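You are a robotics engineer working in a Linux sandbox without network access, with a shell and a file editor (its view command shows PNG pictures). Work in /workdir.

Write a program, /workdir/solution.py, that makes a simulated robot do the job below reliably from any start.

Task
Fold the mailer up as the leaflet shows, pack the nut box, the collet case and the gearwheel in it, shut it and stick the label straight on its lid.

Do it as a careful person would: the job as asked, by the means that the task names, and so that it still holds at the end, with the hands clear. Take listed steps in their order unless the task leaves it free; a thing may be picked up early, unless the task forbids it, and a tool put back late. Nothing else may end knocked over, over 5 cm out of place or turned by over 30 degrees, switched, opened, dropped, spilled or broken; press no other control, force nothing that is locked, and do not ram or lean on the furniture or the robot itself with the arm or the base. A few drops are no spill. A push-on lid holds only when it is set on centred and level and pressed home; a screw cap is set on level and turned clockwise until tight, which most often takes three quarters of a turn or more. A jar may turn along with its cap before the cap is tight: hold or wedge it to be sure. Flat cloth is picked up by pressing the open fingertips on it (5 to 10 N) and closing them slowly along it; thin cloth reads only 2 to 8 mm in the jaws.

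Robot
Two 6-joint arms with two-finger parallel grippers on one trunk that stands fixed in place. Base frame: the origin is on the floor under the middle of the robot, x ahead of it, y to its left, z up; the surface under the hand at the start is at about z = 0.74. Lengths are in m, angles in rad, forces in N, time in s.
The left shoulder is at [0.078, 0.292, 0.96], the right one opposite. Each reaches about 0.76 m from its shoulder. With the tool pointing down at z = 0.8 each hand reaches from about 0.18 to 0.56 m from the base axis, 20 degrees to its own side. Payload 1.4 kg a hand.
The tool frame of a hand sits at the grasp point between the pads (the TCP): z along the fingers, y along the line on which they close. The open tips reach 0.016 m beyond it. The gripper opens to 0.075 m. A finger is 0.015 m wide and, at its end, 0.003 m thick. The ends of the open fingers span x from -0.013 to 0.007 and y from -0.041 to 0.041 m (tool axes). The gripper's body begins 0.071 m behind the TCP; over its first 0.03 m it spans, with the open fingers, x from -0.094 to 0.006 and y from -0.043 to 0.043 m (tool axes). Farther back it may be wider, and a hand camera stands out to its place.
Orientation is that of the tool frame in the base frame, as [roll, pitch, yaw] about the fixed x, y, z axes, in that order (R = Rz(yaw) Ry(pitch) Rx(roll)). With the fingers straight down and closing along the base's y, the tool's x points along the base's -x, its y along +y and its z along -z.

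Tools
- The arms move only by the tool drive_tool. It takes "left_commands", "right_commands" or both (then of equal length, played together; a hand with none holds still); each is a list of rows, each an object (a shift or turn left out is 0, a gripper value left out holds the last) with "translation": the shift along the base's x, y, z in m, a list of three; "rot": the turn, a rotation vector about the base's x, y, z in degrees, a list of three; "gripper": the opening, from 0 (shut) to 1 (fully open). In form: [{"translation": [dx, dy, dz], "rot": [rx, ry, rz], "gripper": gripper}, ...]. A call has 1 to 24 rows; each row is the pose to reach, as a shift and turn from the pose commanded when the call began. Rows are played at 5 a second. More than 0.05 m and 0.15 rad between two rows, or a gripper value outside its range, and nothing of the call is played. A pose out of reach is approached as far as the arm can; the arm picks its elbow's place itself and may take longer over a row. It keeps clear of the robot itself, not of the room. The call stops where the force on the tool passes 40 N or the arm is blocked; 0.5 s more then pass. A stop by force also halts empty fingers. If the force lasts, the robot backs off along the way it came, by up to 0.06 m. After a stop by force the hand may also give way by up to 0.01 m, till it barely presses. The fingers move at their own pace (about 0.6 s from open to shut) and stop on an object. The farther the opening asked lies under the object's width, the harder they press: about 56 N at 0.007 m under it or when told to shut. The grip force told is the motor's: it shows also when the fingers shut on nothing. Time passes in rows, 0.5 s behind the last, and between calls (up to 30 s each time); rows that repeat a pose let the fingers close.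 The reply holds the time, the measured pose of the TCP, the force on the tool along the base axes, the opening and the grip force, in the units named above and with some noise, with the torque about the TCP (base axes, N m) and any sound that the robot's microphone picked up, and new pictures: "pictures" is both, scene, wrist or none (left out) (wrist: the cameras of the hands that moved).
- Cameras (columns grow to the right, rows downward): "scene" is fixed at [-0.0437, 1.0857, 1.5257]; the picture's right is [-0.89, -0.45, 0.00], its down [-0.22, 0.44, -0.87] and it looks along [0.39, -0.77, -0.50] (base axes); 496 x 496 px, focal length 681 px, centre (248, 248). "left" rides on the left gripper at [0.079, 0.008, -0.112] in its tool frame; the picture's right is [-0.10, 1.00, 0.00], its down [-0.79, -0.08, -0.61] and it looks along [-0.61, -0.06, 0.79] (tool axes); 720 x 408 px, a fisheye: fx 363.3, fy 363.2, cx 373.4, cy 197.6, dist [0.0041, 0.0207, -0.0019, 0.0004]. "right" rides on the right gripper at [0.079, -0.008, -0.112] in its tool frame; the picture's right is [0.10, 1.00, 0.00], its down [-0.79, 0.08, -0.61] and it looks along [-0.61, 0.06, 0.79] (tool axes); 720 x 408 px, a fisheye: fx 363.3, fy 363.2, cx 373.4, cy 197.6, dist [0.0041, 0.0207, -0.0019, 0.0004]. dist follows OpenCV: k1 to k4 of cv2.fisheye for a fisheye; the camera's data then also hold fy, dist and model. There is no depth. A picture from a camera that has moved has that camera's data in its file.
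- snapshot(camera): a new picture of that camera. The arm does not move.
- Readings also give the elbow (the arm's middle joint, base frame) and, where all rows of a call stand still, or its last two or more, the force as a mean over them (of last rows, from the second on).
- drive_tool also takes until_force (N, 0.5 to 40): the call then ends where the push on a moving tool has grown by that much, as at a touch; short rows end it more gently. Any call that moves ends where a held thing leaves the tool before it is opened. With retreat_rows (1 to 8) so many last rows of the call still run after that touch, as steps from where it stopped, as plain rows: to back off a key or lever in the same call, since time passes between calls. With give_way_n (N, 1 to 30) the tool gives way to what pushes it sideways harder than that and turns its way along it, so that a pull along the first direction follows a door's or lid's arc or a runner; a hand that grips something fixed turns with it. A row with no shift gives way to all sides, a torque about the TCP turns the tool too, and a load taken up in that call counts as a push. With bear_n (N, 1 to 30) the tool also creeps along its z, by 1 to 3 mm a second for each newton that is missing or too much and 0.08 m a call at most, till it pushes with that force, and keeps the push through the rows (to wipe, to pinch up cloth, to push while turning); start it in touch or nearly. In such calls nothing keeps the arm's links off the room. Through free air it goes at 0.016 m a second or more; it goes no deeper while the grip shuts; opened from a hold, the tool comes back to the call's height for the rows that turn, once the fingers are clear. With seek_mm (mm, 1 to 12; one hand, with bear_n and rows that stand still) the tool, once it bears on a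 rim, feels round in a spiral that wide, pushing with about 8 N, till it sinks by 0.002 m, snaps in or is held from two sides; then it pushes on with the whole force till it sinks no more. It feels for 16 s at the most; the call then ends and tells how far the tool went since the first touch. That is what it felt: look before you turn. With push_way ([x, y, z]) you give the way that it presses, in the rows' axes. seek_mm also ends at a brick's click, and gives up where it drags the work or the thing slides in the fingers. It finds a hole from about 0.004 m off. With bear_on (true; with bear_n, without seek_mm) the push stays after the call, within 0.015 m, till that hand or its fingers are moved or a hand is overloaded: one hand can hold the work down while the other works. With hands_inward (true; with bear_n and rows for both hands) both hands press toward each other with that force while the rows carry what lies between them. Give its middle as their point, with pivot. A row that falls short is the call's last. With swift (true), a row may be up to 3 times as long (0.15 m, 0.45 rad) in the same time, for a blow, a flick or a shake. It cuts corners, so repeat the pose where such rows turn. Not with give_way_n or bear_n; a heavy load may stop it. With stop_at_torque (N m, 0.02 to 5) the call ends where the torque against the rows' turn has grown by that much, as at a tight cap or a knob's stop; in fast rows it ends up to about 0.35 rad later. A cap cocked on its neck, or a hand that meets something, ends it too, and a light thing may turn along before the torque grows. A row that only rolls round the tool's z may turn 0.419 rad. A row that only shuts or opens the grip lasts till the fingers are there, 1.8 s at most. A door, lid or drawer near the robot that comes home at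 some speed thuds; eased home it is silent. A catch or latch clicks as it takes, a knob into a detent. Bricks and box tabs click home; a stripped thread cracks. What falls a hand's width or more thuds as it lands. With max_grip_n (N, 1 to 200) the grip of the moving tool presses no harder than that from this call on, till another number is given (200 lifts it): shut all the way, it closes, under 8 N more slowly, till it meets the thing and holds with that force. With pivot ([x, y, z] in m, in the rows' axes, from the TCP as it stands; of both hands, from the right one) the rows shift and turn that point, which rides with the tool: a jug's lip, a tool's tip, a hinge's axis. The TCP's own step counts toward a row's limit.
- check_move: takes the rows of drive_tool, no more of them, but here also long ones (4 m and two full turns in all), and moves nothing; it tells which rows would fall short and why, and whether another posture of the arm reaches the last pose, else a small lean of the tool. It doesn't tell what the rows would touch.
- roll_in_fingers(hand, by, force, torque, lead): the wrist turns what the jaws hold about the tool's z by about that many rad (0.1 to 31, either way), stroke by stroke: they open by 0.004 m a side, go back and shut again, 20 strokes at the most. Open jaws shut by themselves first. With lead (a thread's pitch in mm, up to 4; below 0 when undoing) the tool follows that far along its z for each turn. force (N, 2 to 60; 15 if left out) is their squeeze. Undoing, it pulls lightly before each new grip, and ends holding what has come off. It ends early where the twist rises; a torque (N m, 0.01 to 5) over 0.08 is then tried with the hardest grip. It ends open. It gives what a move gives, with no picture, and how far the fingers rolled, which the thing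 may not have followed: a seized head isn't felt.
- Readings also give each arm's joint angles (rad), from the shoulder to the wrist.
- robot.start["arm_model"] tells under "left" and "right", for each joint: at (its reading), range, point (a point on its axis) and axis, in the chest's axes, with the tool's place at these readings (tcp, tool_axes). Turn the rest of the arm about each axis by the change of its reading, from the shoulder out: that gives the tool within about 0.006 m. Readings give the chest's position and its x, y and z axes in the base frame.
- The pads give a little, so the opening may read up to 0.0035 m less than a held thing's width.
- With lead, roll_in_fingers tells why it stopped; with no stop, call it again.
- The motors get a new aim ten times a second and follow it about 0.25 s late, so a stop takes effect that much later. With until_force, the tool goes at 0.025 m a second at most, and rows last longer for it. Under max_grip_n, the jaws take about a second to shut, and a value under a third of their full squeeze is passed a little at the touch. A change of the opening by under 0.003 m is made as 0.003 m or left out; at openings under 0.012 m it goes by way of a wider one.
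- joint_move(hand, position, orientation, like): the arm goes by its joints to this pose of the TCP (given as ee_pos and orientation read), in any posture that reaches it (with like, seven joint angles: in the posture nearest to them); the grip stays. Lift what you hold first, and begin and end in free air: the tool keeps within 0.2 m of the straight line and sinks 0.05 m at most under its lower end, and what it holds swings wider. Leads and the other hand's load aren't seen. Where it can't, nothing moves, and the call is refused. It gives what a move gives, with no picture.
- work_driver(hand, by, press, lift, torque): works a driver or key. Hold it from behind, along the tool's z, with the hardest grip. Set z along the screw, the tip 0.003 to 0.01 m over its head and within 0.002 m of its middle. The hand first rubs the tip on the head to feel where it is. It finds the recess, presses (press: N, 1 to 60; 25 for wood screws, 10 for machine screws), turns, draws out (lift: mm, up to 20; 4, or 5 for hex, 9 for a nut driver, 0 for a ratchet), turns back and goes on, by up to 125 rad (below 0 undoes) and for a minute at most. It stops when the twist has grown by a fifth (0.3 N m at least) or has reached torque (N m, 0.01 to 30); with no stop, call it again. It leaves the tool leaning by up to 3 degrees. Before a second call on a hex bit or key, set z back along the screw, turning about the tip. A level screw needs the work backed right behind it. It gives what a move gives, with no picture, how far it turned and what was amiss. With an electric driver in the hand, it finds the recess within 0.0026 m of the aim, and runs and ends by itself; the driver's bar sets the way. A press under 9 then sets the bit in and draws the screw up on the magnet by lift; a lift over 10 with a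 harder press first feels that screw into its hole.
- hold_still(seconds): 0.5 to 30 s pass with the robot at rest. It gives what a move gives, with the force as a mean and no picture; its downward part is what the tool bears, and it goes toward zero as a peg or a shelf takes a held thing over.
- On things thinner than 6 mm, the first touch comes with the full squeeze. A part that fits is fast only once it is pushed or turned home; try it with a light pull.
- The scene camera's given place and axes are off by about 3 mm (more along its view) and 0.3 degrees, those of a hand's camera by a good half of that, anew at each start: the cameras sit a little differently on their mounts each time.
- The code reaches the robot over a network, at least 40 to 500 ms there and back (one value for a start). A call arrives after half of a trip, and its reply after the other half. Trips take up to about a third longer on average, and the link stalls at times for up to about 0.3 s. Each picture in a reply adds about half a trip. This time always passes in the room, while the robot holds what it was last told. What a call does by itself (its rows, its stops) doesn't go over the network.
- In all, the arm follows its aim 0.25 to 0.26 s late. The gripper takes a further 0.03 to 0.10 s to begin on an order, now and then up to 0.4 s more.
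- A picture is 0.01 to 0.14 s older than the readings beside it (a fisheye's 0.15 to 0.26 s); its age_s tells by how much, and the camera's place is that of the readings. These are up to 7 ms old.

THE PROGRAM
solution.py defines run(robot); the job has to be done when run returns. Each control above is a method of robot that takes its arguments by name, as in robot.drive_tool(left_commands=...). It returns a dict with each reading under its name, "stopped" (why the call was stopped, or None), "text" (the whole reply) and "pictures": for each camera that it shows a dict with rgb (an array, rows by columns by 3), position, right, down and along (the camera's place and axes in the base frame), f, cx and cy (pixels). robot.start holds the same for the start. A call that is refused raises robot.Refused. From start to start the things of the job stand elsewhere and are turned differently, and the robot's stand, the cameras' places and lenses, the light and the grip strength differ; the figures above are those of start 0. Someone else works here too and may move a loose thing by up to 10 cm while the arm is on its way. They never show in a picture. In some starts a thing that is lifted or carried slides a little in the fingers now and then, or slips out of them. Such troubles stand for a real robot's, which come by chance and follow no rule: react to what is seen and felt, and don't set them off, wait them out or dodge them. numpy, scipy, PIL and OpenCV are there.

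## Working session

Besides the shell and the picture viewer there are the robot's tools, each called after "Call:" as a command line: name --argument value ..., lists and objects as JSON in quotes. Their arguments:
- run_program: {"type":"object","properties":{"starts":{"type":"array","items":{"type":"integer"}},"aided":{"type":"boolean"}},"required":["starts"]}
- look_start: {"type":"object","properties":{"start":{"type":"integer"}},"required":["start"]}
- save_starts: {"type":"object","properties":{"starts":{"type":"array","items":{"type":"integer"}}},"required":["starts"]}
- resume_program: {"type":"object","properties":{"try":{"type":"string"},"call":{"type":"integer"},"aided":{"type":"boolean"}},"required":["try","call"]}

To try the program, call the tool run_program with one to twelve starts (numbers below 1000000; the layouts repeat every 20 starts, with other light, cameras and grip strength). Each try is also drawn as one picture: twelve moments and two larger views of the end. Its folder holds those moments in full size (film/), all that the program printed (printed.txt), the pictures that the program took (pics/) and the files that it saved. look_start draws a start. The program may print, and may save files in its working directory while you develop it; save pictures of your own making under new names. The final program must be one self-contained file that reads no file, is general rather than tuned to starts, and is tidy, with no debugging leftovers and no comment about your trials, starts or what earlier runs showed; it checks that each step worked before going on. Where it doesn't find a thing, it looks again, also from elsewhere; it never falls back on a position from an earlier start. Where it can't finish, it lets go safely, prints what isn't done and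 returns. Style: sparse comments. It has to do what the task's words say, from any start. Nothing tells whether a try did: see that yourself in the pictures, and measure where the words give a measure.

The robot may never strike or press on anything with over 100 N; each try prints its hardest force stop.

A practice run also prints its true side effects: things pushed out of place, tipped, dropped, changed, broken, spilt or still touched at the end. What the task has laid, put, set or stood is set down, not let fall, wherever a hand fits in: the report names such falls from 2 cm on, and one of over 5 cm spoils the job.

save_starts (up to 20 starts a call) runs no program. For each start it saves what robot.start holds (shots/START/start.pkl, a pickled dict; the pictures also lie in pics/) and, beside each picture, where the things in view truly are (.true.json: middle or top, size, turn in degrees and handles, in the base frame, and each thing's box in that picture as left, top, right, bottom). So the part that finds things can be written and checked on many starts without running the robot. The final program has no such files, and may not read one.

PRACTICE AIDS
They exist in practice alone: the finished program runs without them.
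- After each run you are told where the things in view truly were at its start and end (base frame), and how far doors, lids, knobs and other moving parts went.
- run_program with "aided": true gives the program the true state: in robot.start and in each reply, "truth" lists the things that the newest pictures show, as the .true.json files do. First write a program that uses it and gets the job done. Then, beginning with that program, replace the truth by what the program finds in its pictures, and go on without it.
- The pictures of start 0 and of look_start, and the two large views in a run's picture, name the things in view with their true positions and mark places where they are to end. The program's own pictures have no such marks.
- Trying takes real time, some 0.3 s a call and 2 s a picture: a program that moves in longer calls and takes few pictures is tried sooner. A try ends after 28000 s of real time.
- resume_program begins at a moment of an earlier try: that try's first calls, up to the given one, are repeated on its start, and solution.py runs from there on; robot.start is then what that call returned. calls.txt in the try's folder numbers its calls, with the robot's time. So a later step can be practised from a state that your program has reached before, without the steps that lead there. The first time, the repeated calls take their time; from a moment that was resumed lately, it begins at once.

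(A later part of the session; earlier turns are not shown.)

```bash
cd /workdir/sol; export OMP_NUM_THREADS=1 OPENBLAS_NUM_THREADS=1; python3 rp.py 129_97 c 212 248 | cut -c1-230; python3 rp.py 129_97 S 200 250; python3 rv.py 129_97:216 129_97:226
```

```text
== 129_start97 NOT DONE folding the right back ear in t1263
212 598 overfold:1153.wait:328 hold  
213 602 raise_back:1605.push_back:1668  r(145,5,233) lag(2,1,3) z229.9 f(0,0,0) o0  
214 608 look:1050.travel:1012  r(-20,-130,192) lag(-8,-8,-70) z262.0 f(0,0,0) o0  
215 611 look:1050.travel:1012  r(-20,-130,192) lag(1,-1,-2) z193.1 f(0,0,0) o0  
216 611 look:1051.snap:1022 snap M(3,4,1,0) Lbe-6 Rw15 
217 614 bring_to:1468.release:1082  l(-2,188,9) lag(-0,-0,-1) z9.5 f(0,0,0) o0  
218 615 bring_to:1468.release:1085  l(-2,216,79) lag(0,-1,3) z75.7 f(0,0,0) o0  
219 621 stand_by:1019.travel:1012  l(-6,269,234) lag(-9,20,63) z171.3 f(0,0,0) o0  
220 624 stand_by:1019.travel:1012  l(-6,269,234) lag(0,-0,2) z232.1 f(0,0,0) o0  
221 630 hold_front:1545.travel:1012  r(-63,-60,104) lag(-12,28,-16) z120.0 f(0,0,0) o40  
222 633 hold_front:1545.travel:1012  r(-63,-60,104) lag(1,-0,1) z103.2 f(0,0,0) o40  
223 635 bring_to:1474.hold_front:1546  r(-58,-45,56) lag(-1,-1,-2) z57.9 f(0,0,0) o40  
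224 639 hold_front:1547.pinch:1118  r(-58,-45,56) lag(-0,-1,-0) z56.7 f(0,0,0) o3  
225 641 bring_to:1474.hold_front:1550  r(-58,-45,58) lag(35,48,1) z57.2 f(0,0,0) o3  stopped in row 6 (right hand): the force on the tool passed its limit at 40 N (the readings are from after the stop); the commanded pose is now t
226 641  snap M(-33,-46,0,0) front85 Rbe-6 back80 Rw15 
227 643 travel:1008.get_in_step:398 join  
228 646 stand_by:1019.travel:1012  l(-55,269,234) lag(-1,2,0) z233.5 f(0,0,0) o0  
229 647 travel:1008.get_in_step:398 join  
230 652 look:1050.travel:1012  r(-20,-170,173) lag(51,-30,46) z127.6 f(0,0,0) o3  
231 657 look:1050.travel:1012  r(-20,-170,173) lag(0,-3,-0) z173.1 f(0,0,0) o3  
232 657 look:1051.snap:1022 snap M(32,-172,-23,29) front76 Rbe-6 back76 Rw15 
233 663 look:1050.travel:1012  r(-50,-130,172) lag(-6,-5,-3) z174.1 f(0,0,0) o3  
234 663 look:1051.snap:1022 snap M(-33,-170,-87,35) Rbe-6 back76 Rw15 
235 667 look:1050.travel:1012  r(-50,-200,172) lag(-4,-12,-3) z174.1 f(0,0,0) o3  
236 667 look:1051.snap:1022 snap M(-33,-229,-85,35) front94 Rw15 Rbe-6 back93 
237 673 look:1050.travel:1012  r(-90,-150,132) lag(-12,2,-5) z137.0 f(0,0,0) o3  
238 673 look:1051.snap:1022 snap M(-33,-188,-58,28) front86 Rbe-6 Rw15 back87 
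239 679 stand_by:1019.travel:1012  r(-55,-269,234) lag(-3,-27,14) z220.2 f(0,0,0) o3  
240 681 stand_by:1019.travel:1012  r(-55,-269,234) lag(-4,-17,2) z232.4 f(0,0,0) o3  
241 686 look:1050.travel:1012  l(-20,170,173) lag(-1,-0,-0) z173.1 f(0,0,0) o0  
242 686 look:1051.snap:1022 snap M(-38,-287,-65,44) front82 Rbe-6 back82 Rw15 
243 692 look:1050.travel:1012  l(-50,130,172) lag(1,-2,1) z171.0 f(0,0,0) o0  
244 692 look:1051.snap:1022 snap M(-39,-287,-65,44) front82 Rbe-6 back82 Rw15 
245 696 look:1050.travel:1012  l(-50,200,172) lag(-0,-0,1) z170.9 f(0,0,0) o0  
246 696 look:1051.snap:1022 snap M(-39,-287,-65,44) front82 Rbe-6 back82 Rw15 
247 702 look:1050.travel:1012  l(-90,150,132) lag(-1,-1,0) z132.2 f(0,0,0) o0  
248 702 look:1051.snap:1022 snap M(-39,-287,-65,44) front82 Rbe-6 back82 Rw15 
== 129_start97 NOT DONE folding the right back ear in t1263
73 n216r 0.91 (-2,-4,-2) ; n232r FAIL 0.16 (-32,172,23) front 84/76 back 84/76; n234r FAIL 0.13 (33,170,87) front 84/92 back 84/76; n236r FAIL 0.09 (33,229,85) front 84/94 back 84/93; n238r FAIL 0.16 (33,188,58) ; n242l FAIL 0.00 (38,287,65) ; n244l FAIL 0.04 (39,287,65) ; n246l FAIL 0.25 (39,287,65) ; n248l FAIL 0.35 (39,287,65) 
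129_start97 n216r 0.91 (-2,-4,-2)  Lbe-6 Rw15
```

View /workdir/v/a.png

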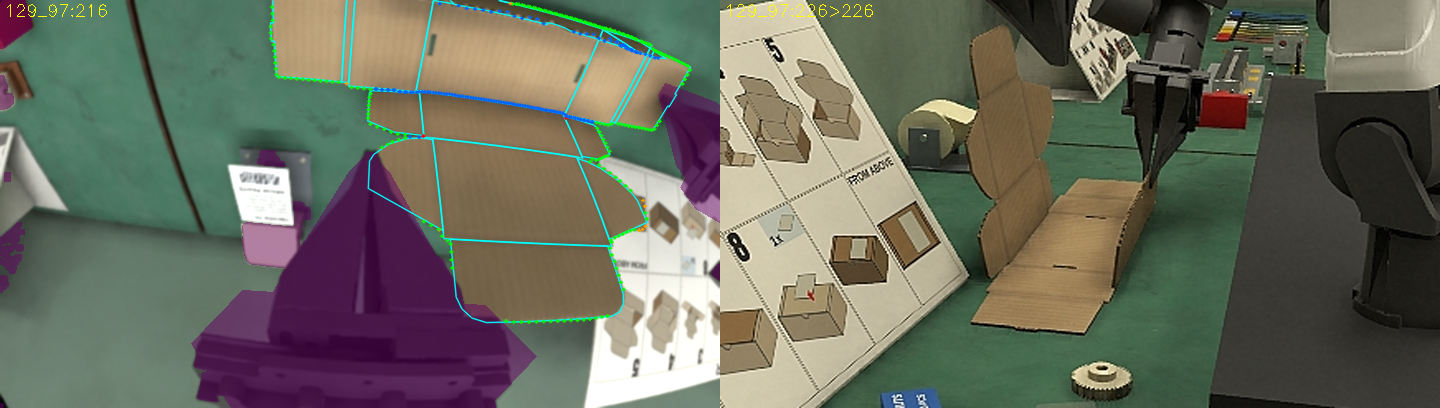

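```bash
cd /workdir/sol; wc -l p*.py; cat p3.py
```

```text
   438 p1.py
   454 p2.py
   314 p3.py
   839 p4.py
  2045 total


# ---------------------------------------------------------------- hands at the bench

ZERO = np.zeros(3)
RAIL = np.array([4, 0, -65.0])
CAMERA = np.array([79, 0, -112.0])
SHUT_FINGERS = np.array([(x, y, z) for z in range(16, -45, -2)
                         for x in np.linspace(np.interp(z, [-44, -20, 0, 16], [-75, -42, -22, -9]), 4, 7)
                         for y in np.interp(z, [-44, -20, 0, 16], [17, 10, 6, 3]) * np.array([1, -1])])
LABEL_HEIGHT = 66
# The bench as it lies round the dispenser: front edge, foot of the leaflet, and the blocks to keep clear of.
BENCH_EDGE, LEAFLET = -320, np.array([-25, 365, 0])
DISPENSER = [(pose(), (-43, -30, 60), (45, 30, 68)), (pose(), (-12, -40, 0), (60, 40, 66)),
             (pose(), (60, -42, 0), (148, 42, 82))]
FIXTURES = DISPENSER + [(pose(), (180, -900, 0), (400, 900, 900)), (pose(), (-400, -900, 0), (180, -270, 110)),
                        (pose(LEAFLET, ry(27)), (0, 0, 0), (150, 420, 298))]
# Where the fingertips stand for a look at the mailer: x, y, z, inward yaw and pitch.
STANDS = [(-50, 130, 170, 0, 10), (-20, 170, 170, 65, 20), (-50, 200, 170, 0, 10), (-30, 60, 250, 0, 0),
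          (-90, 150, 130, 35, 15)]
# Inward yaw and pitch for a look at a point; from the side, neither the front wall nor a droop foreshortens things.
VIEW_TURNS = [(0, 5), (45, 5), (0, 25), (90, 5), (0, -12), (45, 25), (45, -12), (-35, 10), (0, 40)]
SIDE_TURNS = [(90, 5), (90, 15), (75, 20), (90, 25), (75, 32), (45, 25), (0, 15), (0, 25)]


class Edge:
    """Poses that put a finger on the free edge of a panel, which leaves its hinge toward an azimuth."""

    def __init__(self, hands, arm, hinge, azimuth, length, pitch):
        self.hands, self.arm, self.hinge, self.axes = hands, arm, np.r_[hinge, 0], rz(azimuth)
        self.length, self.turn = length, pitched(90 if azimuth < 0 else -90, pitch)
        self.offset = np.zeros(3)

    def way(self, angle):
        return self.axes @ [cos(angle), 0, sin(angle)]

    def at(self, angle, lean, opening, depth=0, out=0, up=0, inset=0):
        """Open jaws touch with the pad of the outer finger, shut ones with their back."""
        R = self.axes @ ry(lean) @ self.turn
        y = np.sign(self.way(0) @ R[:, 1]) * (opening / 2 if opening else -3 - 0.19 * depth)
        point = self.hinge + (self.length - inset) * self.way(angle) + out * self.way(0) + up * UP + self.offset
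        return self.hands.place(self.arm, point, R, [4 - depth / 3, y, 16 - depth])

    def settle(self, way):
        """Take the place where the finger has come to rest as the true one along this way."""
        self.offset -= way * np.clip(way @ self.hands.lag(self.arm), -7, 7)

    def force(self, angle, push, lift=0):
        """A push toward the hinge, aimed at the holding hand so that the blank does not turn."""
        force = lift * self.way(angle + 90) - push * self.way(angle)
        ahead, aside, _ = (self.hands.held - self.hinge - self.length * self.way(angle)) @ self.axes
        return force + self.axes[:, 1] * 0.45 * (self.way(0) @ force) * np.clip(aside / ahead, -0.5, 0.5)


class Hands:
    """Looking, moving and the basic handling of card. Points and forces are in the mailer's frame."""

    def __init__(self, robot):
        self.body = Body(robot)
        self.left, self.right = self.arms = self.body.arms
        self.eye = Tracker(self.arms)
        self.frame, self.folds = on_table(400, 0), self.eye.folds
        self.bench, self.loose, self.latched = None, {}, []
        self.holder = self.held = self.hold_pose = None
        self.failures = 0

    def place(self, arm, point, R, contact=TIP):
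        arm.contact = np.array(contact, float)
        return self.frame @ pose(point - R @ arm.contact, R)

    def tip_at(self, arm, x, y, z, yaw, pitch, roll=0):
        """The lowest corner of the fingertips is at height z."""
        R = pitched(yaw, pitch, roll)
        return self.place(arm, [x, y, z + 9 * abs(R[2, 0]) + 2 * abs(R[2, 1])], R)

    def shifted(self, T, *shift):
        return pose(self.frame[:3, :3] @ shift) @ T

    def lag(self, arm):
        return arm.lag() @ self.frame[:3, :3]

    def plan(self, arm, path=None, force=None, opening=None):
        path = [arm.goal] if path is None else path if isinstance(path, list) else [path]
        return path, force if force is None else np.array(force, float) @ self.frame[:3, :3].T, opening

    def go(self, arm, path=None, force=None, opening=None, **options):
        self.body.move({arm: self.plan(arm, path, force, opening)}, **options)

    def fixtures(self, margin, parts=FIXTURES):
        return [block(self.bench @ T, low, high, margin) for T, low, high in parts]

    def blocks(self, margin=15, without=()):
        found = [block(pose(), (-200, -470, 0), (TRUNK[0], 470, TRUNK[1]), margin / 2)]
        found += [block(pose(arm.points[0] * [1, 1, 0]), (-60, -60, 0), (60, 60, 1020), margin) for arm in self.arms]
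        if 'table' not in without:
            found.append(block(pose(), (0, -900, 0), (1000, 900, TABLE), margin + 5))
        if self.bench is not None:
            found += self.fixtures(margin + 5)
        found += [block(T, SHAPES[name].min(0) * [1, 1, 0], SHAPES[name].max(0) * [1, 1, 0] + 17 * UP, margin)
                  for name, T in self.loose.items() if name not in without]
        if 'mailer' not in without:
            found += [block(T, [*PANELS[name][3].min(0), 0], [*PANELS[name][3].max(0), CARD], margin)
                      for name, T in unfold(self.frame, self.folds).items()]
        return found

    def tightness(self, arm, poses, opening, blocks):
        """Positive where the arm lacks reach or room at one of these poses."""
        Q, miss = map(np.array, zip(*map(arm.posture, poses)))
        return max(self.body.intrusion(arm, Q, opening, blocks).max(), 3 * miss.max() - 3)

    def first_free(self, arm, poses, opening, blocks):
        return next((G for G in poses if self.tightness(arm, [G], opening, blocks) <= 0), None)

    def travel(self, arm, G, opening=0, hold=1, **options):
        """Go through free air; with no opening given, the grip stays."""
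        self.body.get_in_step(arm)
        path, excess = self.body.route(arm, G, max(opening or 0, arm.opening), self.blocks())
        if excess > 16:
            raise Trouble(f'the {arm.name} hand has no free way')
        self.go(arm, path, [ZERO], opening, hold=hold, **options)

    def stand_by(self, arm):
        spots = (pose([x, self.frame[1, 3] + arm.side * y, 990], pitched(-arm.side * 15, 0))
                 for y in (270, 220, 330, 170) for x in (300, 260, 340))
        G = self.first_free(arm, spots, 0, self.blocks(25))
        if G is not None and gap(G, arm.goal)[0] > 30:
            self.travel(arm, G, hold=0)

    def snap(self, arm):
        return View(arm, self.body.call('snapshot', camera=arm.name)['pictures'][arm.name])

    def see(self, view, flat=False):
        """Take in one picture of the mailer."""
        before = [arm.pose() for arm in self.arms]
        for hinge in self.latched:
            self.eye.expect(hinge, 90, 0.7)
        seen = self.eye.observe_flat(view) if flat else self.eye.observe(view, [h for h in HINGES if h not in self.latched])
        for arm, T in zip(self.arms, before):
            arm.goal = arm.pose() @ inv(T) @ arm.goal
        self.frame, self.folds = self.eye.frame, self.eye.folds
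        return seen

    def expect(self, **folds):
        """Each hinge is given its likely angle after the next action, and the doubt about that."""
        for name, (angle, doubt) in folds.items():
            self.eye.expect(name.replace('_', ' '), angle, doubt)

    def look(self, arm, *hinges, first=0):
        """Look at the mailer, and again from elsewhere while it or one of these hinges stays in doubt."""
        self.eye.unsettle(*((2, 1, 1.5) if self.holder else (5, 2.5, 1.5)))
        self.folds, seen = self.eye.folds, False
        for x, y, z, yaw, pitch in [STANDS[first]] + STANDS[:first] + STANDS[first + 1:]:
            tries = (self.tip_at(arm, x + dx, arm.side * y, z + dz, -arm.side * yaw, pitch)
                     for dx, dz in ((0, 0), (-30, 20), (30, 20), (0, 50)))
            G = self.first_free(arm, tries, 0, self.blocks())
            if G is None:
                continue
            self.travel(arm, G, hold=2)
            seen |= self.see(self.snap(arm))
            if seen and all(self.eye.doubt_of(hinge) < 3.5 for hinge in hinges):
                return
        if not seen:
            raise Trouble('the mailer cannot be made out')

    def views_of(self, arm, point, distance, turns=VIEW_TURNS):
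        """Pictures with this point of the room well clear of the fingers, from one free pose after another."""
        offset = CAMERA + distance * np.array([-sin(19), 0, cos(19)])
        for yaw, pitch in turns:
            R = pitched(-arm.side * yaw, pitch)
            G = pose(point - R @ offset, R)
            if self.tightness(arm, [G], 0, self.blocks()) <= 0:
                self.travel(arm, G, hold=2)
                yield self.snap(arm)

    def first_find(self, views, name, height, where):
        """The thing's pose from the first of up to three views that shows it, or None."""
        finds = (find_thing(view, name, height, where) for view in islice(views, 3))
        return next((T for T in finds if T is not None), None)

    def take_hold(self, arm, point):
        self.holder, self.held, self.hold_pose = arm, np.r_[point, 0], arm.goal

    def holds_at(self, arm, G):
        return self.holder is arm and gap(self.hold_pose, G)[0] < 9

    def release(self):
        arm, self.holder = self.holder, None
        if arm:
            arm.torque = ZERO
            self.go(arm, force=ZERO, hold=2)
            if arm.opening > 1.2:
                self.go(arm, opening=32, hold=3)
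            self.go(arm, back(arm.goal, 45, 35))

    def back_off(self):
        """Let go of whatever is held and draw both hands into free air."""
        holder, self.holder = self.holder, None
        for arm in sorted(self.arms, key=lambda arm: arm is holder):
            arm.torque = ZERO
            opening = arm.opening + (12 if arm.opening > 16 else 32) if arm.opening > 1.2 else None
            for way in ((45, 30), (0, 60), (30, 0), (0, 40)):
                if self.body.intrusion(arm, arm.ik(arm.goal, arm.q)[0], arm.opening, self.blocks(10))[0] <= 0:
                    break
                try:
                    self.go(arm, None, [ZERO], opening, hold=3)
                    self.go(arm, back(arm.goal, *way), step=12)
                except Trouble:
                    continue

    def press(self, arm, x, y, yaw, pitch, force=22, roll=0):
        """Hold the mailer down with the shut fingertips."""
        G = lambda z: self.tip_at(arm, x, y, z, yaw, pitch, roll)
        if self.holds_at(arm, G(3)):
            return
        self.release()
        self.travel(arm, back(G(32), 20), hold=0, max_grip_n=30)
        self.go(arm, G(10), hold=1)
        J = arm.jacobian(arm.q)[1][:3]
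        give = np.linalg.norm(J @ (J[2] / STIFFNESS))
        force = min(force, 4000 / np.abs(J[2, 3:]).max(), 138 / give) * 0.93 ** min(self.failures, 4)
        self.go(arm, G(3), -4 * UP, step=1.5)
        self.go(arm, G(3), -force * UP, hold=5)
        self.take_hold(arm, (x, y))

    def pinch(self, arm, force):
        self.go(arm, opening=0, hold=5, max_grip_n=force)
        if arm.opening < 1.2:
            raise Trouble(f'the {arm.name} hand has missed the card')

    def touch(self, arm, panel, x, y, R, folds, gap=0):
        """The shut fingers against a panel's outer face with their tip over (x, y); also the way they push."""
        T = unfold(pose(), {**self.folds, **folds})[panel]
        tip = apply(T, [x, y, 0])
        P = apply(inv(T), tip + (SHUT_FINGERS - TIP) @ R.T)
        cell = np.clip(P[:, :2] + 300.5, 0, 599).astype(int)
        deepest = P[PANEL_MAP[cell[:, 0], cell[:, 1]] == list(PANELS).index(panel), 2].max()
        return self.place(arm, tip - T[:3, 2] * (deepest + gap), R), T[:3, 2]

    def follow(self, arm, path, angles, push, most, extra=lambda a: 0, size=3, gain=0.15, within=6, tries=3, braced=False):
        """Push along an arc, a piece at a time and harder where the hand trails. path gives pose and direction."""
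        for i in range(0, len(angles), size):
            piece = angles[i:i + size]
            for _ in range(tries):
                poses, ways = zip(*map(path, piece))
                forces = [push * way + extra(a) for a, way in zip(piece, ways)]
                plans = {arm: self.plan(arm, list(poses), forces)}
                if braced:
                    counter = [(-min(force[0], 0), 0, arm.other.force[2]) for force in forces]
                    plans[arm.other] = self.plan(arm.other, [arm.other.goal] * len(piece), counter)
                self.body.move(plans, hold=1)
                lag, piece = self.lag(arm) @ ways[-1], piece[-1:]
                push = np.clip(push + gain * max(lag, -8), 0.5, most)
                if lag < within:
                    break
            if lag > 25:
                raise Trouble('a panel does not give way')

    def overfold(self, arm, path, angles):
        """Bend a wall far enough for its crease to stay."""
        self.follow(arm, path, angles, 4, 12, size=len(angles), gain=0.7, within=1, tries=5)
        self.body.wait(8)

    def pry(self, arm, hinge, azimuth, length, top, push, lift=1, pitch=1):
        """Lift a flat panel a little, by the friction of one pad on its edge."""
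        edge, down = Edge(self, arm, hinge, azimuth, length, pitch), -4 * UP
        G = lambda angle, out=0, up=0: edge.at(angle, 10, 36, 0, out, up)
        self.travel(arm, G(0, 9, 35), 36, hold=0, max_grip_n=40)
        self.go(arm, G(0, 6, 6), hold=1)
        self.go(arm, G(0, 6), down, hold=1, step=1)
        edge.settle(UP)
        for out, force in ((2, edge.force(0, 6) + 0.8 * down), (0, edge.force(0, push) + 0.6 * down)):
            self.go(arm, G(0, out), force, hold=4)
            edge.settle(edge.way(0))
        angles = [0, 1, 3, 6, *range(10, top - 2, 5), top]
        self.go(arm, [G(a) for a in angles], [edge.force(a, push * (1 - a / 200), lift + a / 35) for a in angles], hold=1)
        self.body.wait(2)
        self.go(arm, G(top), ZERO, hold=1)
        self.go(arm, [G(top * (1 - k / 8), 2 + 3 * k) for k in range(5)] + [G(top / 2, 20, 35)])

    def swing(self, arm, hinge, length, start, top, lean, push, deep, seconds):
        """Take a side panel by its free edge with the shut fingers and push it round."""
        edge, flat = Edge(self, arm, hinge, arm.side * 90, length, 21), start < 6
        depth = min(length * sin(start) + 1.5, deep)
        down, out, inward = -3 * UP * (depth < deep), 5 if flat else 10, 5 if flat else 3.5

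        def G(angle, out=0, up=0):
            over = angle > 103 - lean(angle)
            return edge.at(angle, lean(angle), 0, 0 if over else depth, out, up, depth if over else 0)

        self.travel(arm, G(start, out + 6, 35), hold=0, max_grip_n=20)
        self.go(arm, G(start, out, 5), hold=1)
        if depth < deep:
            self.go(arm, G(start, out), down, hold=1, step=1)
            edge.settle(UP)
        self.go(arm, [G(start, out - 1), G(start, 2)], edge.force(0, inward) + 0.6 * down, hold=2, step=1.5)
        if flat:
            edge.settle(edge.way(0))
        angles = [start, start + 2, start + 5, *np.arange(start + 10, top - 2, 5), top]
        self.follow(arm, lambda a: (G(a), edge.way(a + 90)), angles, push, 5.5, size=4, tries=2,
                    extra=lambda a: edge.force(a, np.interp(a, [min(start, 44), 45, 65], [inward, 2, 0])))
        self.body.wait(seconds)
        rest = 0.62 * top - 14
        self.go(arm, [G(a) for a in np.linspace(top, rest, 6)] + [G(rest, 10, 3), G(rest, 20, 50)], [ZERO])

    def fold_in(self, arm, path, start, top, push, most, come, leave, braced=False):
        """Push a flap of the lid round by its face, far enough to stay at a right angle."""
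        G = path(start, 13)[0]
        self.travel(arm, self.shifted(G, *come), hold=0, max_grip_n=20)
        self.go(arm, G, hold=1)
        self.follow(arm, path, [start, *np.arange(start + 5, top - 5, 10), top], push, most, braced=braced)
        self.body.wait(5)
        angles = np.linspace(top, top / 2, 6)
        self.go(arm, [path(a)[0] for a in angles[1:]] + [path(angles[-1] - 5, 8)[0]], [ZERO], step=20)
        self.go(arm, self.shifted(arm.goal, *leave))
```

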